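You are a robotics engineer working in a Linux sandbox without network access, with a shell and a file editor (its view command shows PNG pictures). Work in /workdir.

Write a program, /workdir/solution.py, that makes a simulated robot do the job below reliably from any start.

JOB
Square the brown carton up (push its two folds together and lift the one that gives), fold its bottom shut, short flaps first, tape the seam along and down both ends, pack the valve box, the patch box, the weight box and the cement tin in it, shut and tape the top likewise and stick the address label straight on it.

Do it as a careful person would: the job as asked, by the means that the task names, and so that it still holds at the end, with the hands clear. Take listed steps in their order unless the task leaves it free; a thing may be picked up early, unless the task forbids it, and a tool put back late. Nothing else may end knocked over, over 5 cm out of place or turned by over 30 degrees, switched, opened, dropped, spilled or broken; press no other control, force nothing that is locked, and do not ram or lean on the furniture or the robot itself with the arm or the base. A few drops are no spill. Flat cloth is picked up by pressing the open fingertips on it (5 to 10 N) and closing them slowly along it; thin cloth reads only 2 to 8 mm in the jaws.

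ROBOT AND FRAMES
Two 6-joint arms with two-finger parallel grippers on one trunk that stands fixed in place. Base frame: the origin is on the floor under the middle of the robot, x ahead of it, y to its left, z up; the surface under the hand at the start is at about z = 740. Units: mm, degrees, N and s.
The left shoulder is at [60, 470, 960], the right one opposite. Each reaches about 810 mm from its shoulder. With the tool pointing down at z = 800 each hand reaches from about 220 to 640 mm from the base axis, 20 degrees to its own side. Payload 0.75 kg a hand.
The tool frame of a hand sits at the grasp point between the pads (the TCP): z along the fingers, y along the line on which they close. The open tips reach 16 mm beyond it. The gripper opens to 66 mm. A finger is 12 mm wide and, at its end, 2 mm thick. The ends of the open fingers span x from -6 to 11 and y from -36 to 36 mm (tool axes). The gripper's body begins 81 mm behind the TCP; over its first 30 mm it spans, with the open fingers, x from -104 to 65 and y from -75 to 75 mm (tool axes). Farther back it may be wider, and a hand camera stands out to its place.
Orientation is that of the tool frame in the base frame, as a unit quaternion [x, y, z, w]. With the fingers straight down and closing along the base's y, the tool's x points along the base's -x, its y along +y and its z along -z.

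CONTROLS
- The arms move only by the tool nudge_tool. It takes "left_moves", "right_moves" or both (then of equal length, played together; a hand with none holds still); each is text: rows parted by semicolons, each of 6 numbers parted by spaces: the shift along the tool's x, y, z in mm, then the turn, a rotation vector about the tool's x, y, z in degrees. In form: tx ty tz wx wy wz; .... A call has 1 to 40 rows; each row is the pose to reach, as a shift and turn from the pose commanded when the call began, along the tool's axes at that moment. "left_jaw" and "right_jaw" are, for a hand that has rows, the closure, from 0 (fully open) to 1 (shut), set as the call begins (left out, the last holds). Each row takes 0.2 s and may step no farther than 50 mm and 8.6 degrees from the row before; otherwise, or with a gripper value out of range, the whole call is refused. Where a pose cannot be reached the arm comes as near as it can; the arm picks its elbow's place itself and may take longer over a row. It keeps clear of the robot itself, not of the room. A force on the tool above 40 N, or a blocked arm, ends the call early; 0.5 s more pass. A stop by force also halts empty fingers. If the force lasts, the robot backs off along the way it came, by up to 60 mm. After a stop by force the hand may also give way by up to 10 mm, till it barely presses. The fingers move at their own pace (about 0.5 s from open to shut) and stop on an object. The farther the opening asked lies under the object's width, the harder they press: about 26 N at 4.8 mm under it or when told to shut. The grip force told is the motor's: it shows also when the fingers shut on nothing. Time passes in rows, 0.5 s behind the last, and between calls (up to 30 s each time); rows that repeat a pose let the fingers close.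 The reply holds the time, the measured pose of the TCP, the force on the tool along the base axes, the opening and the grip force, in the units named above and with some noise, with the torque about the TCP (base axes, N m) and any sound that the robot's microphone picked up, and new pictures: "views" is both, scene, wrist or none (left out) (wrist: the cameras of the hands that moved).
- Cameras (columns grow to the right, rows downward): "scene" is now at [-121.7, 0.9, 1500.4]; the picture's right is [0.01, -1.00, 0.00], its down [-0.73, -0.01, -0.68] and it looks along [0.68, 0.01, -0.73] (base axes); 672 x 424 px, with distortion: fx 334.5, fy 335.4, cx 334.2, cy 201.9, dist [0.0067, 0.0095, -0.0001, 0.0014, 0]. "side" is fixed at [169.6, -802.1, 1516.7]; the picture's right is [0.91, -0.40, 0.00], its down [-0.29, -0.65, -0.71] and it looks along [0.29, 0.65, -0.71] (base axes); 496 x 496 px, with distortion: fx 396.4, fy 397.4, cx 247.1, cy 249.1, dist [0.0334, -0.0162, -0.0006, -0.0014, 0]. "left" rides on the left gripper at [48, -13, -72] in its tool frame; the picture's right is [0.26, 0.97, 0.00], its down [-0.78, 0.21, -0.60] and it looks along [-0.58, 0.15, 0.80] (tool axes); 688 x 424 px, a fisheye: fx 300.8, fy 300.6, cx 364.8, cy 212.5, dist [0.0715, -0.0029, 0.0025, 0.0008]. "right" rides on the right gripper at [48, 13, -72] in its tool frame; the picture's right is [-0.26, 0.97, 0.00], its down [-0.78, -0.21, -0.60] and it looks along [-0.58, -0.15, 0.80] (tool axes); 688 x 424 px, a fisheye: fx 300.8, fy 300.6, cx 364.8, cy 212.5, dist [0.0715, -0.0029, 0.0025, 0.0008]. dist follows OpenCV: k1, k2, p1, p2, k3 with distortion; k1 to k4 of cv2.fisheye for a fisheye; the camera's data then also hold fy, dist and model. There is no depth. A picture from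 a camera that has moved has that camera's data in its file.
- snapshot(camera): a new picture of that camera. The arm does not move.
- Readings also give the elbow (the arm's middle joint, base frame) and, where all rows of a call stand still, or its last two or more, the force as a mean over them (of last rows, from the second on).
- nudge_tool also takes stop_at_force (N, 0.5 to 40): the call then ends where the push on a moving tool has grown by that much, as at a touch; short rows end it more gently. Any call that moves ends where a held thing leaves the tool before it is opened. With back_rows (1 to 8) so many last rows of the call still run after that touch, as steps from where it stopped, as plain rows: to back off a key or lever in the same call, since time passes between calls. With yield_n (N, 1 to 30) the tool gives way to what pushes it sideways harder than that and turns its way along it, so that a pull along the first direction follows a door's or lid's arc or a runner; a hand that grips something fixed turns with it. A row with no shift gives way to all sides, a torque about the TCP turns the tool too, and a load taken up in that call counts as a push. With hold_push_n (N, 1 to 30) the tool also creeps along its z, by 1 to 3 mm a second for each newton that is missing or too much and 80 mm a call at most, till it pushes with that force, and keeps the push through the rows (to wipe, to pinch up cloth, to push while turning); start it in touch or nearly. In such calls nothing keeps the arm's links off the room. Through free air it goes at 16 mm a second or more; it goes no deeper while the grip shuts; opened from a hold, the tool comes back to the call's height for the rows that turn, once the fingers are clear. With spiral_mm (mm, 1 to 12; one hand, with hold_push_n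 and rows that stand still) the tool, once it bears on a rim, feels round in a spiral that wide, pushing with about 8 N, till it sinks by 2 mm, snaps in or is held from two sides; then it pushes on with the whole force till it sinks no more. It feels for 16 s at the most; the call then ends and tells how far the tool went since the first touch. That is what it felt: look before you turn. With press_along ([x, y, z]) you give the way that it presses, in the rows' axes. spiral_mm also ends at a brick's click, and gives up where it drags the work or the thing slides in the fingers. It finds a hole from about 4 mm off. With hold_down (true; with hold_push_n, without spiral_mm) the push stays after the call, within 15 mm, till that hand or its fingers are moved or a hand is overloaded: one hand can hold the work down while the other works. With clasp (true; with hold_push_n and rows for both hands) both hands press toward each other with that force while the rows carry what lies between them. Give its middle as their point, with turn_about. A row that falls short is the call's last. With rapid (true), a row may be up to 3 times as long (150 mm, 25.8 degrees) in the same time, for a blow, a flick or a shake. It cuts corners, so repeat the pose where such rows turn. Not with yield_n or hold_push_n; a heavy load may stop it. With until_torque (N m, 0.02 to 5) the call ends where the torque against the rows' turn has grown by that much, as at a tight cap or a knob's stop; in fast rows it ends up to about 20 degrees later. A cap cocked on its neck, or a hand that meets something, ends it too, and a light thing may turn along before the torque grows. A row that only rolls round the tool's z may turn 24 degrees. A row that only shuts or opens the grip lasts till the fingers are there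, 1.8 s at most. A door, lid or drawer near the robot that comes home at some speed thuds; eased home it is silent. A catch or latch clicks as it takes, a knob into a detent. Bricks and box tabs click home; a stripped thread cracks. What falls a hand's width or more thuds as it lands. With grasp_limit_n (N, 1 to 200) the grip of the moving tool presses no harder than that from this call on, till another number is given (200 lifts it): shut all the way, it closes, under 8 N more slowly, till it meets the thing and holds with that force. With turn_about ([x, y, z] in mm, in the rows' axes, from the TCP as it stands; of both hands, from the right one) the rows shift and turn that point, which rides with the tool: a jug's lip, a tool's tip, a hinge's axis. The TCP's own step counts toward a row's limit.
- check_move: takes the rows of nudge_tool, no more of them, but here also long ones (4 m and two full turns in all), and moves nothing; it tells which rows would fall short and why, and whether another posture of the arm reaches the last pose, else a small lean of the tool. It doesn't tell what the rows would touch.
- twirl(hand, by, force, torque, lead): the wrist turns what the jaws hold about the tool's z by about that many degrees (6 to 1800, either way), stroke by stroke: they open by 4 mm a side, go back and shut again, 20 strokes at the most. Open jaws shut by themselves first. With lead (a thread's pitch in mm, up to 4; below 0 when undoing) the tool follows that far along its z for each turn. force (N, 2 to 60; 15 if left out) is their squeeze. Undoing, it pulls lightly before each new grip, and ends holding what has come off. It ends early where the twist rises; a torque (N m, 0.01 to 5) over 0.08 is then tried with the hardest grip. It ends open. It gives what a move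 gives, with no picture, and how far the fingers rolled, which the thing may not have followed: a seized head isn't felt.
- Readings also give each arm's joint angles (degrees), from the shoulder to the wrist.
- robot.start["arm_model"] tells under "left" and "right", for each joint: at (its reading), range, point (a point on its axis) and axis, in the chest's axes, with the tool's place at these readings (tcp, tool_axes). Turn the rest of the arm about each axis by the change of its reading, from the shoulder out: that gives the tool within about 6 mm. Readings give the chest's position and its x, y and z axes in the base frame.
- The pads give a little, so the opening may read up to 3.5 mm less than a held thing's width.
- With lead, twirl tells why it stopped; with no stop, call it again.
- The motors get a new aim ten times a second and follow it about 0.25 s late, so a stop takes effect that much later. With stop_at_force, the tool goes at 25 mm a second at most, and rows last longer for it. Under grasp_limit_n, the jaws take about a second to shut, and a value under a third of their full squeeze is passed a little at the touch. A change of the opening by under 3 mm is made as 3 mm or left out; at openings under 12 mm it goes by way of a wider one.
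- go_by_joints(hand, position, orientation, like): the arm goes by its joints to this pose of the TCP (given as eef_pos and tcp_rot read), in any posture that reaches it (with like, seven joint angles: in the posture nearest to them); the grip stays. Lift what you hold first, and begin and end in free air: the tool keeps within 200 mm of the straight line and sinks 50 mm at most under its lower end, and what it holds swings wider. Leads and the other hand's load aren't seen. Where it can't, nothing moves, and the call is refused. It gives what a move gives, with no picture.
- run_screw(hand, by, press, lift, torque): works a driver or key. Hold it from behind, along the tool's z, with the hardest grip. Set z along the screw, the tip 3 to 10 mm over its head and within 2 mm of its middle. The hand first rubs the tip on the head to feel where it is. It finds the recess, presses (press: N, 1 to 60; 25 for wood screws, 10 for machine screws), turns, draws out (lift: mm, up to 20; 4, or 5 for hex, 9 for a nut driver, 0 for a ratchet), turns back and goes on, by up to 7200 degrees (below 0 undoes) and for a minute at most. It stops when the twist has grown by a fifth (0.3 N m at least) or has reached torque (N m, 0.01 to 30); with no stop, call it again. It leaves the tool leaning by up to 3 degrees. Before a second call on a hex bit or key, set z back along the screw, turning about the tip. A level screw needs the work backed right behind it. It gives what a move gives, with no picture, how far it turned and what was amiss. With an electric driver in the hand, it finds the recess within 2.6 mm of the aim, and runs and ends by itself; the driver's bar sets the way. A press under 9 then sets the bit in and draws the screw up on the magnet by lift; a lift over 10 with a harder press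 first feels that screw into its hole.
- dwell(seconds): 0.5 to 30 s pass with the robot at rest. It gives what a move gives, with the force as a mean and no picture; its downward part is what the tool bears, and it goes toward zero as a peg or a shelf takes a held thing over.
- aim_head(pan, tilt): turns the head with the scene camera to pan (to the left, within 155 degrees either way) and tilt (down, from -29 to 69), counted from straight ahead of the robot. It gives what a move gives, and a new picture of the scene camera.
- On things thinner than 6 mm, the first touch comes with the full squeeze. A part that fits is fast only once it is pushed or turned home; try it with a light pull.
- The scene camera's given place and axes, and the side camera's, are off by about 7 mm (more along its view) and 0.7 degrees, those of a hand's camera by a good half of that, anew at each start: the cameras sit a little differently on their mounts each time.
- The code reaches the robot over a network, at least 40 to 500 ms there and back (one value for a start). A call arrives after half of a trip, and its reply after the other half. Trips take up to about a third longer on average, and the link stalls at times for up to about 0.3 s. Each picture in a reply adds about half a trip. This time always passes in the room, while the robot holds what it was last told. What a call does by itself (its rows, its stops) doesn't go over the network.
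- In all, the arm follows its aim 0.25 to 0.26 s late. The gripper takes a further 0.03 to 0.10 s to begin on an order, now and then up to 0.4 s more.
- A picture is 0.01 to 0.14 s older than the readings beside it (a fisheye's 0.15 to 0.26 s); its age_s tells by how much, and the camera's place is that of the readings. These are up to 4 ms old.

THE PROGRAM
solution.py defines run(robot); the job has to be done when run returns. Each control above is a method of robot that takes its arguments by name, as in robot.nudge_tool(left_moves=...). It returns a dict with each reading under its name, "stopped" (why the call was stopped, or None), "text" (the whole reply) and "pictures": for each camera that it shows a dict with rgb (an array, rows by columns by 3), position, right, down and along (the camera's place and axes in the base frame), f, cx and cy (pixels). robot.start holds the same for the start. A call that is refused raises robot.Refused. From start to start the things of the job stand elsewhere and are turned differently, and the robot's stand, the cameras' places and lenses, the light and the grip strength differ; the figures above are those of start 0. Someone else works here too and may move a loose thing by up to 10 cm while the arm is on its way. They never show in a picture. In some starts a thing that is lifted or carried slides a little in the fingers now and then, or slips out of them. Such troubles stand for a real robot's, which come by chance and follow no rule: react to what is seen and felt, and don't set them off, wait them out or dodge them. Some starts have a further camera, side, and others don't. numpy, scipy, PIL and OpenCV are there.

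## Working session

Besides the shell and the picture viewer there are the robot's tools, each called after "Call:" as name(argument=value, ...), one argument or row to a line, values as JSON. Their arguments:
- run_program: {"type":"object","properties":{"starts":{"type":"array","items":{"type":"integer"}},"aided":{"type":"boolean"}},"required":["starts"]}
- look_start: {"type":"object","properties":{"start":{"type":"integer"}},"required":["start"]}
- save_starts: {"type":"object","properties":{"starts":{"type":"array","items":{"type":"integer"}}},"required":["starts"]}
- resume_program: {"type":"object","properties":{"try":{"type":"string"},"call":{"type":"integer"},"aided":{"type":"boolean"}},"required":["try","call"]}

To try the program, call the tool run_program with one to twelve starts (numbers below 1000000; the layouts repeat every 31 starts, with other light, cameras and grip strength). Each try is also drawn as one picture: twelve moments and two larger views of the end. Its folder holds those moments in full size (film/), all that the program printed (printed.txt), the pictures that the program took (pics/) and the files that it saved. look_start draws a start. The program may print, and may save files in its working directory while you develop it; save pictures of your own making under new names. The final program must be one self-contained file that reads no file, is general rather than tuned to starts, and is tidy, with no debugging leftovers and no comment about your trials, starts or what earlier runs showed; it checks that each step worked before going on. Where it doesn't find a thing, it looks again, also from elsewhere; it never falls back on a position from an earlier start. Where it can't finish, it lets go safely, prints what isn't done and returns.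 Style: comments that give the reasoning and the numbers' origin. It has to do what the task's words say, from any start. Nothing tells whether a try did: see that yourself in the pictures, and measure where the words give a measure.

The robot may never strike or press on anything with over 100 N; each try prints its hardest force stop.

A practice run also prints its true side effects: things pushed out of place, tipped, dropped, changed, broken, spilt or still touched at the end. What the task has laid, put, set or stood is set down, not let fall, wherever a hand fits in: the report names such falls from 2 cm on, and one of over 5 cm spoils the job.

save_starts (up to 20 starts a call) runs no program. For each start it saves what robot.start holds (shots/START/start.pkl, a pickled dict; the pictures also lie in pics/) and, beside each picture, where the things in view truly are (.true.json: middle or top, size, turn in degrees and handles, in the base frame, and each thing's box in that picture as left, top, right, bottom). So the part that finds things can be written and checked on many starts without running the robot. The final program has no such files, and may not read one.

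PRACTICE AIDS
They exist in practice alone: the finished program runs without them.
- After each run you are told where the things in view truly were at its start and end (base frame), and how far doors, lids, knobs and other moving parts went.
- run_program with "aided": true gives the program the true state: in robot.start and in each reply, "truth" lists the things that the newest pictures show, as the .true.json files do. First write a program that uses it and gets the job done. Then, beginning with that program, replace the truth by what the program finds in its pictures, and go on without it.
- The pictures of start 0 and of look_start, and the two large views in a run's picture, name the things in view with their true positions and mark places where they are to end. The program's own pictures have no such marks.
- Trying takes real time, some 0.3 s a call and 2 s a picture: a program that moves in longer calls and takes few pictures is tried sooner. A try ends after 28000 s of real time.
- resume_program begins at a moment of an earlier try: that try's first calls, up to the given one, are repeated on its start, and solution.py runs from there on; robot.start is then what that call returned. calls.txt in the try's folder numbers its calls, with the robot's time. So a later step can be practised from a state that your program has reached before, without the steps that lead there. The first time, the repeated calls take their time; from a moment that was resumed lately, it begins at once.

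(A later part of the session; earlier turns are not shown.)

```bash
cd /workdir && cat src/g_job.py
```

```text
# ---------------------------------------------------------------- the job

FIXED = ("stand", "back", "spares", "feeder", "gun")
UPRIGHT, SHUT = (0, 0, 0, 0), (90, 90, 90, 90)      # angles of the four upper flaps


def tries(count, attempt, recover):
    """Repeats a step that has run into trouble."""
    for left in range(count, 0, -1):
        try:
            return attempt()
        except Trouble as trouble:
            print("again:", trouble)  # dev
            if left == 1:
                raise
            recover()


def on_bench(point):
    return 200 < point[0] < 670 and -420 < point[1] < 700


class Job:
    def __init__(self, robot):
        self.bot = Mover(robot)
        self.goods, self.packed = {}, []
        self.gun = self.hold = self.label = self.flat = self.top = None
        self.squaring_spot = self.taping_spot = self.packing_spot = self.sweep = None

    @property
    def room(self):
        return self.bot.room

    def steps(self):
        return [("look round", self.look_round), ("make room", self.make_room), ("slide", self.slide_flat),
                ("square", self.square_up), ("stand", self.stand_up), ("short", self.fold_short), ("long", self.fold_long),
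                ("gun", self.take_gun), ("tape", self.lay_tape), ("back", self.put_gun_back), ("over", self.turn_over),
                ("pack", self.pack_all), ("slide", self.slide_back), ("short", self.fold_short), ("long", self.fold_long),
                ("gun", self.take_gun), ("tape", self.lay_tape), ("back", self.put_gun_back), ("label", self.stick_label)]

    # ------------------------------------------------------------ looking

    def note_good(self, name, frame):
        self.goods[name] = frame
        self.room.solids[name] = [good_solid(name, frame)]
        t = Spy.T.get(name)  # dev
        log(name, frame[:2, 3], round(yaw_of(frame)), t and ("err", frame[:2, 3] - t["centre"][:2], round(wrap(yaw_of(frame) - t["yaw"], 180)), t["tilt"]))  # dev

    def note_gun(self, frame):
        self.gun = frame
        self.room.solids["gun"] = gun_solids(frame)

    def see_flat(self, view, guess, reach, turn):
        x, support = locate(view, flat_model, [guess], reach, turn, (8, 8, 3))
        log("flat", x, "%.2f" % support, carton_words())  # dev
        if support < 0.4:
            raise Trouble("the flat carton isn't seen")
        self.flat = level(*x)
        self.room.solids["carton"] = [Solid(self.flat, (-FLAT_HALF, -FLAT_LONG, 0), (FLAT_HALF, 0, 14))]

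    def look_round(self):
        bot = self.bot
        bot.survey()
        log(bot.errors)  # dev
        bot.clear_off(L, R)
        view = bot.see()
        self.see_flat(view, (450, -20, 0), (140, 180), 36)
        for name in GOODS:
            found = find_good(view, name, on_bench)
            if not found:
                raise Trouble(f"the {name} isn't seen")
            self.note_good(name, found[0][1])
        gun = find_gun(view)
        if gun is None:
            raise Trouble("the tape gun isn't seen")
        self.see_label()
        self.note_gun(gun)
        self.room.map_bench(view, [at(frame, corners_of(name)) for name, frame in self.goods.items()]
                            + [at(self.label, block((-58, 90), (-62, 62), (-75, 0))),
                               at(gun, np.vstack([ring(-105, 59, 56, (-29, 29)), HANDLE, block((-180, 12), (-12, 32), (-29, 26))]))])

    # ------------------------------------------------------------ planning

    def margin(self, paths, names=FIXED):
        """How well the hands can follow their poses: mm of room, or twice the degrees of joint slack if that is less."""
        return min(min(self.room.clearance(hand_balls(hand, chain(path, 40, 20)), only=names), 2 * ease(hand, path))
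                   for hand, path in paths.items())

    def squaring_margin(self, flat, names=FIXED):
        margin = self.room.clearance(flat_balls(flat), only=names)
        margin = margin if margin < 0 else min(margin, self.margin(squaring_paths(flat), names))
        lying = lying_frame((*lying_spot(flat)[:2, 3], yaw_of(flat), 0))
        return margin if margin < 0 else min(margin, self.margin({R: standing_path(lying, self.taping_spot)}, names))

    def next_drag(self, flat, names=FIXED):
        """(point, shift, frames) of the drag that brings the flat carton nearest to its spot and touches least."""
        goal, options = flat_balls(self.squaring_spot)[:, :3], []
        for spot in grid((0, -90, 90), (-40, -110, -185, -240, -330), [0]):
            point = at(flat, spot)
            way = at(self.squaring_spot, spot) - point
            for aside_by in (0, 20, -20) if point[0] > self.room.front + 20 else ():
                shift = way * min(1, 70 / (norm(way) + 1)) + aside_by * Y
                frames = dragged(flat, point, shift)
                balls = [flat_balls(frame) for frame in frames[1:]]
                if norm(shift) > 8:
                    squeeze = max(0, 10 - self.room.clearance(np.vstack(balls), only=names))
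                    options.append((np.linalg.norm(balls[-1][:, :3] - goal, axis=1).mean() + 2 * squeeze, point, shift, frames))
        for _, point, shift, frames in sorted(options, key=lambda o: o[0]):
            if self.margin({R: [on_flat(point, 60), on_flat(point, 0), on_flat(point + shift, 0)]}) > 6:
                return point, shift, frames
        raise Trouble("the flat carton is out of reach")

    def plan(self):
        """Chooses where the carton is squared up, and notes all the room that the work will take."""
        front = self.room.front
        self.taping_spot = level(max(378, front + 95), -182, 40, TABLE + ON_FLAPS)
        self.packing_spot = level(max(345, front + 80), -55, 18, TABLE + ON_BOTTOM)
        spots = grid(np.arange(max(365, front + 70), 450, 15), np.arange(-96, 110, 12), (0, 10, -10))
        best = 0
        for spot in sorted(spots, key=lambda s: norm((s - (385, -60, 5)) * (1, 0.6, 3))):
            margin = self.squaring_margin(level(*spot))
            if margin > best:
                best, self.squaring_spot = margin, level(*spot)
            if best > 14:
                break
        if best < 4:
            raise Trouble("no room to square the carton up")
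        frames = [self.flat]
        for _ in range(6):
            if gap(frames[-1], self.squaring_spot)[0] > 10 or gap(frames[-1], self.squaring_spot)[1] > 3:
                frames += self.next_drag(frames[-1])[2]
        balls = [flat_balls(frame) for frame in frames]
        balls += [hand_balls(hand, chain(path, 20, 10)) for hand, path in squaring_paths(self.squaring_spot).items()]
        balls += [carton_balls(blend(self.taping_spot, shifted(self.packing_spot, 84 * Z), s), ON_FLAPS, 0) for s in (0, 0.5, 1)]
        balls += [hand_balls(L, [turning(*step, 18)[L] for step in turning_steps(self.packing_spot)], 0)]
        balls = np.vstack(balls)
        self.sweep = balls[balls[:, 2] - balls[:, 3] < TABLE + 70]
        log("plan", self.squaring_spot[:2, 3], round(yaw_of(self.squaring_spot)), "margin %.0f" % best, "front", front, self.room.left, np.array(gap(frames[-1], self.squaring_spot)), "touch %.0f" % self.room.clearance(np.vstack([flat_balls(f) for f in frames]), only=FIXED), len(frames))  # dev

    # ------------------------------------------------------------ the goods

    def in_the_way(self, name):
        return good_solid(name, self.goods[name]).clearance(self.sweep) < 12

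    def awkward(self, name):
        """Whether the good is easier to take now than it will be when it is to be packed."""
        holds = self.holds(name, self.goods[name])
        return holds and not self.packing(name, self.packing_spot, least=min(8, holds[0][0] - 3))

    def holds(self, name, frame, top=None, gone=()):
        """The grasps that there are room and reach for: (score, slant, grasp, wrist's bend), best first.
        The good stands at frame, the open carton at top, and the goods named in gone are packed."""
        found = []
        for slant, grasp in grasps(name):
            tool = frame @ grasp
            balls = hand_balls(L, [backed(tool, d) for d in (0, 20, 50, 100)], opening_for(name))
            room = self.room.clearance(balls, skip=(name, "carton", *gone))
            room = room if top is None else min(room, carton_solid(top, FLAP).clearance(balls))
            # The balls are some mm fatter than the fingers.
            if room > -4:
                found += [(min(room, 10) + min(slack, 15) / 3, slant, grasp, np.sign(q[4]))
                          for slack, q in ways(L, [backed(tool, 100), tool, shifted(tool, 80 * Z)]) if slack > 2]
        return sorted(found, key=lambda f: -f[0])

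    def packing(self, name, top, frame=None, least=-4):
        """A grasp, the wrist's bend and the way into the carton, or None. The good should come down nearly level."""
        earlier = list(GOODS)[:list(GOODS).index(name)]
        holds = self.holds(name, self.goods[name] if frame is None else frame, top, earlier)
        for score, slant, grasp, bend in sorted(holds, key=lambda h: abs(h[1] - SLOTS[name][2]) / 2 - h[0]):
            if abs(slant - SLOTS[name][2]) < 20 and score > least:
                return grasp, bend, packing_path(top, name, grasp)
        return None

    def parking(self, name):
        """A grasp, the wrist's bend and the nearest place out of the way from where the good can be packed, or None."""
        here, room = self.goods[name], self.room
        holds = self.holds(name, here)
        yaws = (yaw_of(here),) if name == TIN else (-40, 0, 45, 90, 140, 180, -135, -90)
        spots = grid(np.arange(room.front + 35, 620, 15), np.arange(60, room.left - 30, 15), yaws)
        others = [other for other in self.goods if other != name]
        for spot in sorted(spots, key=lambda s: norm(s[:2] - here[:2, 3]) + 0.3 * abs(wrap(s[2] - yaw_of(here)))) if holds else ():
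            there = level(*spot)
            balls = placed(there, good_balls(name))
            if (balls[:, 0].min() < room.front + 12 or balls[:, 1].max() > room.left - 15 or room.clearance(balls, only=FIXED) < 14
                    or room.clearance(balls, only=others) < 28 or good_solid(name, there).clearance(self.sweep) < 22
                    or not self.packing(name, self.packing_spot, there, 12)):
                continue
            again = [hold for hold in self.holds(name, there) if hold[0] > 9]
            for _, _, grasp, bend in holds:
                if any(np.allclose(grasp, hold[2]) and bend == hold[3] for hold in again):
                    return grasp, bend, there
        return None

    def take(self, name, choose):
        """Grasps a good. choose() gives (grasp, wrist's bend, where it is to go) for the good's present place.

        The hand's camera looks last, as the good may have been moved while the arm was on its way."""
        bot, arm = self.bot, self.bot.arm[L]
        for _ in range(4):
            choice = choose()
            if choice is None:
                raise Trouble(f"no way to take the {name}")
            grasp, bend, goal = choice
            before = self.goods[name]
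            tool = before @ grasp
            bot.travel(L, [backed(tool, 100), tool, shifted(tool, 80 * Z)], bend)
            bot.grip({L: opening_for(name)}, 2)
            found = find_good(bot.see(L), name, lambda p: norm(p[:2] - before[:2, 3]) < 130)
            if not found or found[0][0] > 4:
                self.find_again(name)
                continue
            turn = 0 if name == TIN else wrap(yaw_of(found[0][1]) - yaw_of(before), 180)
            self.note_good(name, level(*found[0][1][:2, 3], yaw_of(before) + turn))
            if norm(self.goods[name][:3, 3] - before[:3, 3]) < 15 and abs(turn) < 12:
                break
        else:
            raise Trouble(f"the {name} isn't seen clearly")
        tool = self.goods[name] @ grasp
        bot.move({L: backed(tool, 40)})
        bot.settle(L)
        bot.move({L: tool}, mm=12)
        bot.settle(L)
        rep("at good", [L])  # dev
        bot.grip({L: 0}, 7, grasp_limit_n=15)
        rep("gripped", [L])  # dev
        if not -6 < arm.width - GOODS[name][1] < 4:
            raise Trouble(f"the {name} isn't in the jaws")
        arm.load = placed(inv(grasp), good_balls(name))
        del self.room.solids[name]
        return grasp, bend, goal

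    def find_again(self, name):
        self.bot.clear_off(L)
        found = find_good(self.bot.see(), name, on_bench)
        if not found:
            raise Trouble(f"the {name} isn't seen")
        self.note_good(name, found[0][1])

    def park(self, name):
        bot, arm = self.bot, self.bot.arm[L]
        grasp, bend, there = self.take(name, lambda: self.parking(name))
        tool = there @ grasp
        bot.shift({L: 80 * Z}, mm=16)
        bot.travel(L, [shifted(tool, 80 * Z), tool], bend)
        bot.move({L: shifted(tool, 15 * Z)}, mm=16)
        bot.settle(L)
        bot.move({L: shifted(tool, -3 * Z)}, mm=6)
        rep("put", [L])  # dev
        bot.grip({L: opening_for(name)})
        arm.load = None
        bot.move({L: backed(tool, 100)}, mm=20)
        self.note_good(name, there)

    def make_room(self):
        self.plan()
        unmoved = list(self.goods)
        while True:
            waiting = sorted(filter(self.in_the_way, unmoved), key=lambda name: -self.goods[name][1, 3])
            # A good that is hemmed in is freed by moving its nearest neighbour.
            near = sorted(unmoved, key=lambda name: norm((self.goods[name] - self.goods[waiting[0]])[:3, 3])) if waiting else []
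            name = next((name for name in waiting + list(filter(self.awkward, unmoved)) + near if self.parking(name)), None)
            if name is None:
                break
            self.park(name)
            unmoved.remove(name)
        if waiting:
            raise Trouble(f"the {waiting[0]} can't be moved out of the way")

    # ------------------------------------------------------------ squaring up

    def slide_flat(self):
        """Presses on the flat carton and drags it to the chosen spot: the pads hold it better than the bench does."""
        bot, around = self.bot, FIXED + tuple(GOODS)
        bot.clear_off(L)
        for drags in range(12):
            bot.clear_off(R)
            self.see_flat(bot.see(), (*self.flat[:2, 3], yaw_of(self.flat)), (110, 110), 24)
            far, turn = gap(self.flat, self.squaring_spot)
            log("margin", self.squaring_margin(self.flat, around), far, turn)  # dev
            if far < 25 + 5 * drags and turn < 6 + drags and self.squaring_margin(self.flat, around) > 8 - drags:
                return
            point, shift, frames = self.next_drag(self.flat, around)
            # 7 mm of give in the arm presses with about 15 N, and then the hand trails by 5 mm.
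            path = [on_flat(point, 60), on_flat(point, -7), on_flat(point + shift + 4 * unit(shift), -7)]
            bot.travel(R, path)
            bot.move({R: path[1:]}, mm=12, jaws={R: 0}, rest=1)
            bot.shift({R: 70 * Z}, mm=20)
            self.flat = frames[-1]
        raise Trouble("the flat carton won't slide")

    def pry_open(self):
        """Pushes the folds together and carries the right one up, till the walls stand. Returns the flat carton's frame."""
        bot, left, right = self.bot, self.bot.arm[L], self.bot.arm[R]
        paths = squaring_paths(self.flat)
        for hand in (L, R):
            bot.travel(hand, paths[hand])
        bot.move({hand: shifted(paths[hand][1], 18 * Z) for hand in (L, R)}, jaws={L: OPEN, R: OPEN})
        bot.settle(L, R)
        # Both hands feel for the bench. The left stays pressed on it, as a stop. The right fold is 4 mm above it.
        bot.move({hand: shifted(paths[hand][1], -10 * Z) for hand in (L, R)}, mm=5)
        rep("touch")  # dev
        height = right.pose[2, 3] + 4
        bot.move({R: pose((*right.aim[:2, 3], height), right.aim[:3, :3])})
        bot.settle(R)
        # With less than about 24 N the carton tips up without opening.
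        push = self.flat[:3, 1]
        for _ in range(16):
            bot.shift({R: 5 * push + np.clip(height - right.pose[2, 3], -2, 2) * Z}, mm=3)
            lag = (right.aim - right.pose)[:3, 3] @ push
            if lag > 19 or right.force @ push < -28:
                break
        else:
            raise Trouble("the flat carton gives no hold")
        log("push", "lag %.1f" % lag, "z %.1f" % (right.pose[2, 3] - height), right.force, left.force)  # dev
        bot.shift({R: 45 * Z + 3 * push}, mm=5)
        kt("lifted"); rep("", [R])  # dev
        flat = self.flat @ pose((0, at(inv(self.flat) @ left.pose, TIP * Z)[1], 0))
        bot.move({R: [raising(flat, angle) for angle in (22, 30, 40, 48)]}, mm=6, deg=3)
        kt("48"); rep("", [R])  # dev
        # The left hand leans back, out of the rising wall's way.
        bot.move({L: at_left_fold(flat, -3, 2, 50), R: raising(flat, 56)}, mm=5, deg=3)
        bot.send({R: [raising(flat, angle) for angle in range(58, 87, 2)]})
        kt("86"); rep("", [R])  # dev
        bot.move({L: [shifted(left.aim, 40 * Z), shearing(flat @ pose(-120 * Y), 90)[L]]}, mm=10, deg=3)
        return flat

    def bend(self, base, start, end):
        """Bends the walls from the angle start to end, and holds them while the creases set."""
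        bot, home, back = self.bot, lying_spot(self.flat), end < 90
        path = [shearing(blend(base, home, s), start + s * (end - start), 0, back) for s in np.linspace(0, 1, 20)]
        bot.move({hand: [step[hand] for step in path] for hand in (L, R)}, mm=10)
        kt("bent %d" % end); rep()  # dev
        bot.call("dwell", seconds=15)
        path = [shearing(home, angle, out, back) for angle, out in ((end, 0), ((end + 90) / 2, 3), (90, 10), (90, 40))]
        bot.move({hand: [step[hand] for step in path] + [shifted(path[-1][hand], 50 * Z)] for hand in (L, R)}, mm=10)

    def see_lying(self, skews):
        """Returns the frame under the lying carton, and by how much its walls lean."""
        self.bot.clear_off(L, R)
        home = lying_spot(self.flat)
        guesses = [(*at(home, (0, HALF_SHORT * sin(skew), 0))[:2], yaw_of(home), skew) for skew in skews]
        x, support = locate(self.bot.see(), lying_model, guesses, (36, 60), 9, (8, 8, 3, 8))
        log("lying", x, "%.2f" % support, carton_words())  # dev
        if support < 0.4:
            raise Trouble("the opened carton isn't seen")
        self.top = lying_frame(x)
        wide = 125 + abs(HALF_SHORT * sin(x[3]))
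        self.room.solids["carton"] = [Solid(level(*x[:3]), (-140, -wide, 0), (140, wide, 180))]
        return level(*x[:3]) @ pose(-HALF_SHORT * sin(x[3]) * Y), x[3]

    def square_up(self):
        """The creases keep about 0.7 of a bend that is held, more or less by the card; so bend, look and bend again."""
        bot, end = self.bot, 126
        self.flat = self.pry_open()
        self.room.solids["carton"] = [Solid(lying_spot(self.flat), (-150, -150, 0), (150, 150, 180))]
        self.bend(self.flat @ pose(-120 * Y), 90, end)
        for _ in range(5):
            base, skew = self.see_lying((-30, -15, 0, 15))
            if abs(skew) < 4:
                return
            end = min(150, end - 0.8 * skew) if skew < 0 else 55
            path = [shearing(base, 90 + skew, out, skew > 0) for out in (40, 0)]
            for hand in (L, R):
                bot.travel(hand, [shifted(path[0][hand], 50 * Z), path[0][hand], shearing(lying_spot(self.flat), end, 0, skew > 0)[hand]])
            bot.move({hand: [step[hand] for step in path] for hand in (L, R)}, mm=15)
            self.bend(base, 90 + skew, end)
        raise Trouble("the carton won't stay square")

    def stand_up(self):
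        bot = self.bot
        path = standing_path(self.top, self.taping_spot)
        bot.grip({R: 44}, 1)
        bot.travel(R, path)
        bot.settle(R)
        bot.move({R: path[1]}, mm=15)
        bot.grip({R: 0})
        rep("pinched", [R])  # dev
        bot.move({R: path[2:]}, mm=12, deg=4, rest=2)
        kt("up"); rep("", [R])  # dev
        bot.grip({R: 30})
        bot.move({R: backed(path[-1], 60)}, mm=15)
        self.note_standing(self.taping_spot, FLAP)
        bot.clear_off(R)
        self.see_standing(UPRIGHT, (40, 40), 12)

    def note_standing(self, top, above):
        self.top = top
        self.room.solids["carton"] = [carton_solid(top, above)]

    def see_standing(self, flaps, reach=(18, 18), turn=6):
        """Finds the standing carton again. Returns the angles of its upper flaps."""
        guess = (*self.top[:2, 3], yaw_of(self.top), 0, *flaps)
        x, support = locate(self.bot.see(), standing_model(self.top[2, 3] - TABLE), [guess], reach, turn, (8, 8, 3, 3, 8, 8, 8, 8))
        log("standing", x, "%.2f" % support, carton_words())  # dev
        if support < 0.35:
            raise Trouble("the carton isn't seen standing")
        self.note_standing(level(*x[:3], self.top[2, 3]), FLAP * cos(np.abs(x[4:]).min()))
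        return x[4:]

    # ------------------------------------------------------------ folding

    def fold_short(self):
        """Both short flaps at once, so that the pushes cancel; far past level and held there, as they spring back."""
        bot = self.bot
        arcs = {hand: [pushing_short(self.top, hand, angle) for angle in range(0, 121, 10)] for hand in (L, R)}
        for hand in (L, R):
            bot.travel(hand, [pushing_short(self.top, hand, 0, 40)] + arcs[hand])
        bot.grip({L: OPEN, R: OPEN}, 1)
        bot.settle(L, R)
        bot.move(arcs, mm=8)
        kt("short"); rep()  # dev
        bot.call("dwell", seconds=10)
        bot.move({hand: [pushing_short(self.top, hand, angle, off) for angle, off in ((100, 4), (80, 6), (50, 15), (20, 50))]
                  for hand in (L, R)}, mm=15)
        bot.clear_off(L, R)
        flaps = self.see_standing((65, 65, 0, 0))
        if flaps[:2].min() < 45:
            raise Trouble("the short flaps don't stay folded")

    def fold_long(self):
        """The short flaps have to be level, or the long ones jam on them: the right fingers wedge them down."""
        bot, top, left, right = self.bot, self.top, self.bot.arm[L], self.bot.arm[R]
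        bot.travel(R, [wedging(top, 120), wedging(top, -33), straddling(top, 0, 60), straddling(top, 90, 60), straddling(top, 90, -45)])
        bot.travel(L, [pinching(top, 0, -45)] + [pinching(top, angle) for angle in (0, 40, 80)])
        bot.move({R: wedging(top, 45)}, jaws={R: OPEN})
        bot.settle(L, R)
        bot.move({R: wedging(top, -16)}, mm=6)
        # A little give in the jaws keeps the flaps' edges from snapping past level.
        bot.grip({R: right.width - 2.5}, 2)
        bot.move({R: wedging(top, -33)}, mm=4)
        kt("wedged"); rep("", [R])  # dev
        bot.move({L: pinching(top, 0)}, mm=15)
        bot.grip({L: 0}, grasp_limit_n=200)
        rep("pinch", [L])  # dev
        bot.move({L: [pinching(top, angle) for angle in range(5, 56, 5)]})
        kt("55"); rep()  # dev
        bot.grip({R: 10})
        bot.move({R: wedging(top, 110)}, mm=15)
        bot.move({L: [pinching(top, angle) for angle in range(60, 81, 5)]})
        kt("80"); rep("", [L])  # dev
        # The near flap is pushed close to the left hand, which keeps the carton from sliding and turning.
        beside = straddling(top, 0, 60, 28)
        bot.move({R: [shifted(beside, 56 * Z), beside]}, mm=20, deg=8, jaws={R: OPEN})
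        bot.move({R: [straddling(top, angle, 60) for angle in range(0, 81, 10)]}, mm=6)
        kt("near"); rep()  # dev
        bot.call("dwell", seconds=5)
        bot.move({R: [straddling(top, 60, 60, 3), straddling(top, 40, 60, 14), straddling(top, 30, 60, 24), straddling(top, 30, -45, 24)]}, mm=15)
        kt("over"); rep("", [R])  # dev
        bot.move({R: [straddling(top, angle, -45) for angle in (40, 50, 60, 68)]}, mm=6)
        bot.move({L: pinching(top, 66)}, deg=4)
        bot.grip({L: 22})
        kt("hand over"); rep()  # dev
        bot.move({L: [pinching(top, 66, -18), shifted(pinching(top, 66, -30), 50 * Z)]}, mm=12)
        bot.move({R: [straddling(top, 80, -45), straddling(top, 90, -45), straddling(top, 90, -45, -10)]}, mm=5, rest=2)
        kt("shut"); rep("", [R])  # dev
        self.note_standing(top, 2)
        bot.grip({L: OPEN}, 1)
        bot.travel(L, [holding_seam(top, 50), holding_seam(top, -35)])
        bot.settle(L)
        bot.move({L: holding_seam(top, -30)}, mm=8, rest=2)
        kt("held"); rep()  # dev
        bot.shift({R: 70 * Z}, mm=12)
        kt("alone"); rep("", [L])  # dev
        bot.see(L)  # dev
```

```bash
cd /workdir && cat src/h_job.py && cat devtail.py build.py
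```

```text
    # ------------------------------------------------------------ taping

    def see_gun(self, camera):
        gun = find_gun(self.bot.see(camera))
        if gun is None and camera != "scene":
            self.bot.clear_off(R)
            gun = find_gun(self.bot.see())
        if gun is None:
            raise Trouble("the tape gun isn't seen")
        log("gun", camera, gun[:3, 3], round(yaw_of(gun)))  # dev
        self.note_gun(gun)

    def see_held_gun(self):
        """The gun shifts in the jaws under load, so its place in them is taken anew before each stretch."""
        bot, arm = self.bot, self.bot.arm[R]
        bot.grip({R: 0}, 1)
        view, model = bot.see(R), held_gun_model(arm.pose)
        for along in (-196, -208, -184):
            x, support = max((fit_edges([view], model, guess, (4, 5, 5, 5), (24, 12, 6, 3))
                              for guess in grid((37, 43, 49), range(-16, 13, 4), [along], (-20, -14, -8))), key=lambda f: f[1])
            log("held", x, "%.2f" % support, "w", arm.width, "roller", (inv(self.top) @ arm.pose @ inv(on_handle(*x)))[:3, 3])  # dev
            if support > 0.6:
                self.hold, arm.load = x, placed(inv(on_handle(*x)), GUN_BALLS)
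                return
        raise Trouble("the tape gun isn't seen in the hand")

    def take_gun(self):
        bot, arm = self.bot, self.bot.arm[R]
        bot.clear_off(R)
        self.see_standing(SHUT)
        for _ in range(3):
            before = self.gun
            bot.travel(R, gun_path(before), 1)
            bot.grip({R: OPEN}, 2)
            self.see_gun(R)
            if gap(before, self.gun)[0] < 30:
                break
        path = gun_path(self.gun)
        bot.travel(R, path[1:], 1)
        bot.settle(R)
        bot.move({R: path[2]}, mm=12)
        bot.settle(R)
        # A light grip lets the gun swing to its stop as it is lifted; only then is it gripped hard.
        bot.grip({R: 0}, 7, grasp_limit_n=14)
        if abs(arm.width - 22) > 5:
            raise Trouble("the tape gun's handle isn't in the jaws")
        bot.move({R: path[3]}, mm=12, rest=2)
        bot.grip({R: 0}, grasp_limit_n=200)
        del self.room.solids["gun"]
        self.see_held_gun()

    def put_gun_back(self):
        bot, arm = self.bot, self.bot.arm[R]
        self.see_held_gun()
        path = laying_down(self.gun, self.hold)
        bot.travel(R, [shifted(path[0], 50 * Z)] + path, 1)
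        bot.settle(R)
        bot.move({R: path}, mm=8, rest=1)
        rep("laid", [R])  # dev
        bot.grip({R: OPEN})
        arm.load = self.hold = None
        bot.move({R: backed(path[-1], 90)}, mm=20)
        self.note_gun(self.gun)
        bot.clear_off(R)
        home = self.gun
        self.see_gun("scene")
        log("gun moved", np.array(gap(home, self.gun)))  # dev

    def roll(self, *stations, mm=8):
        """Takes the roller through stations (along, height, pitch). Tells whether tape was heard coming off."""
        self.bot.heard.clear()
        self.bot.move({R: [rolling(self.top, *s) @ on_handle(*self.hold) for s in stations]}, mm=mm, deg=4)
        arm = self.bot.arm[R]  # dev
        log(vec(*stations[-1]), "lag", self.top[:3, :3].T @ (arm.pose - arm.aim)[:3, 3], arm.width, *self.bot.heard)  # dev
        return "rip" in self.bot.heard

    def press_roller(self, first, step, most):
        """Presses harder step by step till the tape is heard to take, which needs 3 to 5 N. Returns how many steps."""
        arm, way = self.bot.arm[R], self.top[:3, :3] @ unit((0, *step[:2]))
        for count in range(most):
            if self.roll(first + count * step, mm=4) or (arm.aim - arm.pose)[:3, 3] @ way > 10:
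                break
        return count

    def hover(self, *stations):
        self.roll(*stations, mm=16)
        self.bot.settle(R)
        self.see_held_gun()

    def tape_wall(self, end, pitch, heights):
        """The tape takes in stretches of 20 mm, each where the roller presses. The gun points nearly square at the
        wall, as it would twist in the jaws otherwise; the left hand pushes back against it."""
        self.hover((end * 146, heights[0], pitch))
        self.bot.shift({L: 8 * end * self.top[:3, 1]})
        along, step = end * 135, vec(-2.5 * end, 0, 0)
        for height in heights:
            along += step[0] * (self.press_roller(vec(along, height, pitch), step, 9) - 1)

    def lay_tape(self):
        bot, top = self.bot, self.top
        route = [(-200, 20, 135), (-150, -26, 153), (-113, 35, 90), (110, 0, 90), (146, -6, 12), (120, -28, 12), (160, 110, 70)]
        bot.travel(R, [rolling(top, *s) @ on_handle(*self.hold) for s in route], 1)
        bot.move({L: holding_seam(top, -55)}, mm=8)
        self.see_held_gun()
        self.tape_wall(-1, 153, (-26, -6))
        self.hover((-150, 5, 150), (-140, 38, 115), (-113, 35, 90))
        height = 14 - 2 * self.press_roller(vec(-113, 14, 90), vec(0, -2, 0), 12) - 4
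        self.roll((-113, height, 90), (-35, height, 90))
        # The roller holds the flaps while the left hand changes over.
        bot.shift({L: 110 * Z}, mm=15)
        bot.grip({L: 0}, 1)
        bot.travel(L, [holding_aside(top, 50), holding_aside(top, -40)])
        bot.move({L: holding_aside(top, -40)}, mm=8)
        self.roll((110, height, 90))
        self.roll((120, 30, 85), (146, 20, 55), mm=12)
        self.tape_wall(1, 12, (-6, -26))
        kt("taped")  # dev
        # Drawn away from the carton, the tape parts at the blade.
        self.roll((146, -24, 22), (158, 0, 50), (160, 110, 70), mm=12)
        bot.shift({L: 100 * Z}, mm=15)
        bot.clear_off(L)
        bot.travel(R, [rolling(top, -200, 120, 100) @ on_handle(*self.hold)], 1)
        bot.clear_off(R)
        log("tape", self.tape_marks())  # dev

    def tape_marks(self):
        """How much more orange the seam is than the card beside it: along the top and down the near end."""
        view = self.bot.see()
        spots = np.vstack([grid([0], np.linspace(-112, 112, 12), [2]), grid([0], [125], (-12, -32))])
        warmth = view.read(view.pixel(at(self.top, spots[:, None] + grid((-52, -42, 42, 52, -9, 9), [0], [0]))))[..., :2].sum(2)
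        return 100 * (warmth[:, 4:].mean(1) - np.median(warmth[:, :4], axis=1))

    # ------------------------------------------------------------ moving the carton

    def clasp(self, hands, steps, opening):
        """Takes the carton between the hands and through some steps. hands(*step, mm off the walls) gives their poses."""
        bot, way = self.bot, steps[0][0][:3, 1]

        def poses(some, out):
            return {hand: [hands(*step, out)[hand] for step in some] for hand in (L, R)}

        bot.grip({L: 0, R: opening}, 1)
        for hand, beside in poses(steps, 18).items():
            bot.travel(hand, [shifted(beside[0], 70 * Z)] + beside + poses(steps[-1:], -10)[hand])
        bot.move(poses(steps[:1], 18), mm=20)
        bot.settle(L, R)
        # 13 mm of give between the two arms clasps with about 10 N. With the joints' friction on top of it,
        # much more would read as a force stop; so the clasp is also eased for the last step.
        for out in range(-3, -22, -2):
            bot.move(poses(steps[:1], out), mm=6, rest=1)
            give = sum(MIRROR[hand] * (arm.aim - arm.pose)[:3, 3] @ way for hand, arm in bot.arm.items())
            log("give", out, round(give, 1), *[arm.force for arm in bot.arm.values()])  # dev
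            if give > 8:
                break
        else:
            raise Trouble("the carton isn't between the hands")
        out -= (13 - give) / 2
        held = poses(steps[:-1], out)
        bot.move({hand: held[hand] + poses(steps[-1:], out + 1.5)[hand] for hand in (L, R)}, mm=10, deg=5, rest=1)
        kt("carried"); rep()  # dev
        bot.move({hand: beside + [shifted(beside[0], 70 * Z)] for hand, beside in poses(steps[-1:], 18).items()}, mm=10)

    def slide_to(self, spot, flaps):
        """Slides the standing carton over the bench."""
        height = self.top[2, 3] - TABLE
        goal = at_level(spot, height)
        for slides in range(5):
            self.bot.clear_off(L, R)
            self.see_standing(flaps, (40, 40), 15)
            far, turn = gap(self.top, goal)
            if far < 14 + 5 * slides and turn < 4 + slides:
                return
            route = [self.top, goal]
            # The tips can't hold the full carton sideways; so it is first turned the way that it is to go.
            if far > 50:
                way = (goal - self.top)[:3, 3]
                heading = np.clip(wrap(math.degrees(math.atan2(-way[0], way[1])), 180), 8, 40)
                route[1:1] = [level(*frame[:2, 3], heading, frame[2, 3]) for frame in route]
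            self.clasp(shoving, [(at_level(frame, height - 24),) for frame in chain(route, 40, 10)], OPEN)
            self.note_standing(goal, FLAP * cos(flaps[0]))
        raise Trouble("the carton won't slide to its place")

    def turn_over(self):
        self.slide_to(self.packing_spot, SHUT)
        # With the tips far apart, only one of them would bear if the hand is a degree askew.
        self.clasp(turning, turning_steps(self.top), 26)
        self.note_standing(at_level(self.top, ON_BOTTOM), FLAP)

    # ------------------------------------------------------------ packing

    def pack(self, name):
        bot, arm = self.bot, self.bot.arm[L]
        self.slide_to(self.packing_spot, UPRIGHT)
        grasp, _, path = self.take(name, lambda: self.packing(name, self.top))
        bot.shift({L: 80 * Z}, mm=16)
        bot.travel(L, path)
        bot.settle(L)
        bot.move({L: [path[1], shifted(path[2], 25 * Z)]}, mm=14)
        bot.settle(L)
        bot.move({L: shifted(path[2], -2 * Z)}, mm=6, rest=1)
        rep("put", [L])  # dev
        bot.grip({L: opening_for(name)})
        arm.load = None
        bot.move({L: path[1::-1]}, mm=16, rest=2)
        del self.goods[name]
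        bot.see(L)  # dev

    def pack_all(self):
        for name in GOODS:
            self.pack(name)

    def slide_back(self):
        self.slide_to(self.taping_spot, UPRIGHT)

    # ------------------------------------------------------------ the label

    def see_label(self):
        label = find_label(self.bot.see(), FEEDER_TOP, LABEL_WHITE, 0, lambda p: p[0] > 400 and on_bench(p))
        if label is None:
            raise Trouble("the label isn't seen on its feeder")
        log("label", label[:2, 3], round(yaw_of(label), 1))  # dev
        self.label, self.room.solids["feeder"] = label, feeder_solids(label)

    def take_label(self):
        """Returns the twist of the pinch. The fingers come askew: straight, the wrist would be straight over the carton."""
        bot = self.bot

        def margin(choice):
            path = peeling(self.label, *choice)
            return min(self.room.clearance(hand_balls(L, path[:3], 26), skip=("feeder",)), ease(L, path), ease(L, sticking(self.top, choice[1])))

        for _ in range(3):
            bot.clear_off(L)
            self.see_label()
            choice = max(itertools.product((20, 30), (-38, -30, -22, 0, 15, 22)), key=margin)
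            bot.travel(L, peeling(self.label, *choice))
            bot.grip({L: 26}, 3)
            x, support = fit_edges([bot.see(L)], label_model(FEEDER_TOP), (*self.label[:2, 3], yaw_of(self.label)), (4, 4, 2), (14, 8, 4))
            log("label way", choice, round(margin(choice)), x, "%.2f" % support)  # dev
            if support > 0.3:
                break
        path = peeling(level(*x, FEEDER_TOP) if support > 0.3 else self.label, *choice)
        for tool in path[1:3]:
            bot.move({L: tool}, mm=10)
            bot.settle(L)
        bot.grip({L: 0}, 6, grasp_limit_n=200)
        bot.move({L: path[3:]}, mm=6)
        return choice[1]

    def see_held_label(self, twist):
        """The label's turn and shift in the left fingers, as the right hand's camera sees it hanging."""
        view, pinch = self.bot.see(R), self.bot.arm[L].pose @ inv(on_label(0, twist)) @ pose((15 - LABEL_HALF[0]) * X)
        x, support = max((fit_edges([view], held_label_model(pinch), guess, (6, 6, 8, 6), (24, 12, 6, 3))
                          for guess in grid((-6, 6), [0], (-12, 0, 12), (10, 17))), key=lambda f: f[1])
        log("held label", x, "%.2f" % support)  # dev
        if support < 0.45:
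            raise Trouble("the label isn't seen in the fingers")
        return x[2], x[1]

    def stick_label(self):
        bot = self.bot
        bot.clear_off(L, R)
        self.see_standing(SHUT)
        top, twist = self.top, self.take_label()
        bot.grip({R: OPEN}, 1)
        bot.travel(L, sticking(top, twist))
        bot.travel(R, [dabbing(top, 125, 85), dabbing(top, 45, 0), dabbing(top, -50, 0)])
        bot.settle(L, R)
        bot.grip({L: 0}, 1)
        turn, across = self.see_held_label(twist)
        path = sticking(top, twist - turn, -across)
        bot.grip({R: 46}, 1)
        bot.move({L: path[0]})
        bot.settle(L)
        bot.move({L: path[1:]}, mm=5)
        # The right hand presses the label down, and holds it while the left finger is drawn off the glue.
        # It dabs with about 10 N, as a wipe would drag the carton along.
        dabs = [[dabbing(top, along, height) for height in (12, -6, -6, 12)] for along in range(50, -51, -10)]
        bot.move({R: sum(dabs[:5], []) + dabs[5][:3]}, mm=9)
        bot.move({L: shifted(path[-1], 5 * Z)}, jaws={L: 14}, rest=3)
        bot.move({L: [shifted(path[-1], top[:3, :3] @ d) for d in ((0, 35, 7), (0, 65, 90))]}, mm=8)
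        bot.move({R: dabs[5][3:] + sum(dabs[6:], []) + [dabbing(top, -50, 70)]}, mm=9)
        bot.clear_off(L, R)
        self.see_standing(SHUT)
        place = label_place(self.top)
        label = find_label(bot.see(), place[2, 3], LABEL_SHEET, yaw_of(place), lambda p: norm((p - place[:3, 3])[:2]) < 60)
        if label is None:
            raise Trouble("the label isn't seen on the carton")
        log("stuck", (inv(place) @ label)[:2, 3], wrap(yaw_of(label) - yaw_of(place), 180), Spy.T.get("address label"))  # dev
        if abs(wrap(yaw_of(label) - yaw_of(place), 180)) > 8:
            raise Trouble("the label is askew")


# ======== development harness (not part of the final program)
import base64, pickle, time, traceback, zlib
np.set_printoptions(precision=1, suppress=True, linewidth=220)
LOG = open("log.txt", "w")
def log(*a):
    print("#%d" % Spy.n, *a, file=LOG); LOG.flush()
class Spy:
    n = 0; T = {}
    def __init__(s, robot):
        s.r = robot; s.start = robot.start; s.Refused = robot.Refused; s.note(robot.start)
    def note(s, o):
        if o.get("pictures") and "truth" in o:
            Spy.T = {t["name"] + ("2" if t["name"] == "spare tape roll" and t["centre"][1] < -100 else ""): t for t in o["truth"]}
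            pickle.dump(Spy.T, open("truth%03d.pkl" % Spy.n, "wb"))
    def __getattr__(s, name):
        def f(**k):
            try: o = getattr(s.r, name)(**k)
            except s.r.Refused as e:
                log("REFUSED", name, str(e)[:200]); raise
            Spy.n += 1; s.note(o)
            extra = [l for l in o["text"].split("\n") if not l.startswith(("t:", "left_", "right_", "chest", "head", "left joints", "right joints", "taken", "stop", "picture", "scene", "left:", "right:"))]
            if extra or o.get("stopped"): log(name, str(o.get("stopped") or "")[:160], " | ".join(extra)[:200])
            return o
        return f
def freeze(o):
    if isinstance(o, (Spy, View)): return None
    if isinstance(o, dict): return {k: freeze(v) for k, v in o.items() if k != "reply"}
    if type(o) in (list, tuple): return type(o)(freeze(v) for v in o)
    if type(o).__name__ in globals() and hasattr(o, "__dict__"): return {"__class__": type(o).__name__, **freeze(vars(o))}
    return o
def thaw(o):
    if isinstance(o, dict):
        d = {k: thaw(v) for k, v in o.items() if k != "__class__"}
        if "__class__" not in o: return d
        c = globals()[o["__class__"]]; x = c.__new__(c); vars(x).update(d); return x
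    if type(o) in (list, tuple): return type(o)(thaw(v) for v in o)
    return o
def truth_carton(T):
    th = None
    for n, s in (("left", 1), ("right", 1), ("back", -1)):
        t = T.get("brown carton %s wall" % n)
        if t: th = t["now"] if s > 0 else 180 - t["now"]
    if th is None: th = 90
    c, s = cos(th), sin(th)
    v = vec(-c, s, 0); n = vec(s, c, 0)
    mid = {"front": -85 * v - 1.75 * Y, "back": 85 * v + 1.75 * Y, "left": 120 * X + 1.75 * n, "right": -120 * X - 1.75 * n}
    a, b = [], []
    for k, m in mid.items():
        t = T.get("brown carton" if k == "front" else "brown carton %s wall" % k)
        if t: a.append(m); b.append(t["centre"])
        for e, sg in (("top", 1), ("bottom", -1)):
            t = T.get("brown carton %s %s flap" % (k, e))
            if t: a.append(m + sg * Z * (51 if k in ("front", "back") else 47)); b.append(t["pivot"])
    if len(a) < 3: return None, th
    a, b = np.array(a), np.array(b, float)
    r = Rotation.align_vectors(b - b.mean(0), a - a.mean(0))[0].as_matrix()
    return pose(b.mean(0) - r @ a.mean(0), r), th
def carton_words():
    T = Spy.T; K, th = truth_carton(T)
    if K is None: return "no carton in truth"
    fl = " ".join("%s%s=%d" % (k[0] if k != "back" else "k", e[0], T["brown carton %s %s flap" % (k, e)]["now"]) for e in ("bottom", "top") for k in ("left", "right", "front", "back") if "brown carton %s %s flap" % (k, e) in T)
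    return "K %s yaw %.1f l_z %.2f h_z %.2f th %.0f %s" % (K[:3, 3], wrap(yaw_of(K) - 90, 180), K[2, 0], K[2, 2], th, fl)
def rep(tag="", hands=(L, R)):
    for h in hands:
        a = JOB.bot.arm[h]
        log(tag, h[0], "at", a.pose[:3, 3], "err", a.pose[:3, 3] - a.aim[:3, 3], logr(a.pose[:3, :3] @ a.aim[:3, :3].T), "F", a.force, "w", a.width)
def kt(tag=""):
    JOB.bot.see(); log(tag, carton_words())
_see = Bot.see
def see(self, camera="scene"):
    v = _see(self, camera)
    cv2.imwrite("s%03d_%s.png" % (Spy.n, camera), v.rgb[:, :, ::-1])
    pickle.dump(({k: x for k, x in vars(v).items() if k not in ("rgb", "tone")}, self.casts[camera], {h: a.pose for h, a in self.arm.items()}), open("s%03d_%s.pkl" % (Spy.n, camera), "wb"))
    return v
Bot.see = see
_print = print
def print(*a, **k):
    if "file" not in k: log("PRINT", *a)
    _print(*a, **k)
def run(robot):
    global JOB
    spy = Spy(robot); first = 0
    if RESUME:
        first, Spy.n, zero, state = pickle.loads(zlib.decompress(base64.b64decode(RESUME)))
        ZERO.update(zero); JOB = thaw(state); JOB.bot.robot = spy; JOB.bot.heard = []; JOB.bot.take(robot.start)
    else:
        JOB = Job(spy)
    steps = JOB.steps()
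    names = [s.__name__ for _, s in steps]
    for k in range(first, len(steps)):
        if k >= STOP: break
        t0 = time.process_time()
        try:
            steps[k][1]()
        except Exception as e:
            log("FAILED", k, names[k], repr(e), [(f.name, f.lineno) for f in traceback.extract_tb(e.__traceback__)][1:])
            _print("FAILED", k, names[k], repr(e)[:200])
            if isinstance(e, Trouble) and LETGO: JOB.let_go()
            return
        log("=== done", k, names[k], "cpu %.0f" % (time.process_time() - t0), "t", JOB.bot.reply.get("t"))
        pickle.dump((k + 1, Spy.n, dict(ZERO), freeze(JOB)), open("stage%02d.pkl" % (k + 1), "wb"))
    if "experiment" in globals():
        try: experiment(JOB)
        except Exception as e:
            log("FAILED experiment", repr(e), [(f.name, f.lineno) for f in traceback.extract_tb(e.__traceback__)][1:])
        pickle.dump((min(STOP, len(steps)), Spy.n, dict(ZERO), freeze(JOB)), open("stage99.pkl", "wb"))
# build.py final | build.py dev [stop=K] [from=RUN[_start]:STAGE] [exp=file] [letgo=1]
import sys,glob,pickle,base64,zlib,re
src=''.join(open(f).read() for f in sorted(glob.glob('/workdir/src/*.py')))
opt=dict(a.split('=') for a in sys.argv[2:])
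if sys.argv[1]=='final':
    # lines that end in "# dev" are logging for development only
    src=''.join(l for l in src.splitlines(True) if not l.rstrip().endswith('# dev'))
else:
    res=None
    if 'from' in opt:
        r,k=opt['from'].split(':'); d=glob.glob('/workdir/runs/%s*'%r); assert len(d)==1,d
        b=open('%s/stage%02d.pkl'%(d[0],int(k)),'rb').read(); res=base64.b64encode(zlib.compress(b))
        print('resume try',d[0].split('/')[-1],'call',pickle.loads(b)[1])
    src+=open('/workdir/devtail.py').read()+'RESUME = %r\nSTOP = %s\nLETGO = %s\n'%(res,opt.get('stop',99),opt.get('letgo',0))
    if 'exp' in opt: src+=open(opt['exp']).read()
open('/workdir/solution.py','w').write(src); compile(src,'solution.py','exec'); print(len(src.splitlines()),'lines')
```

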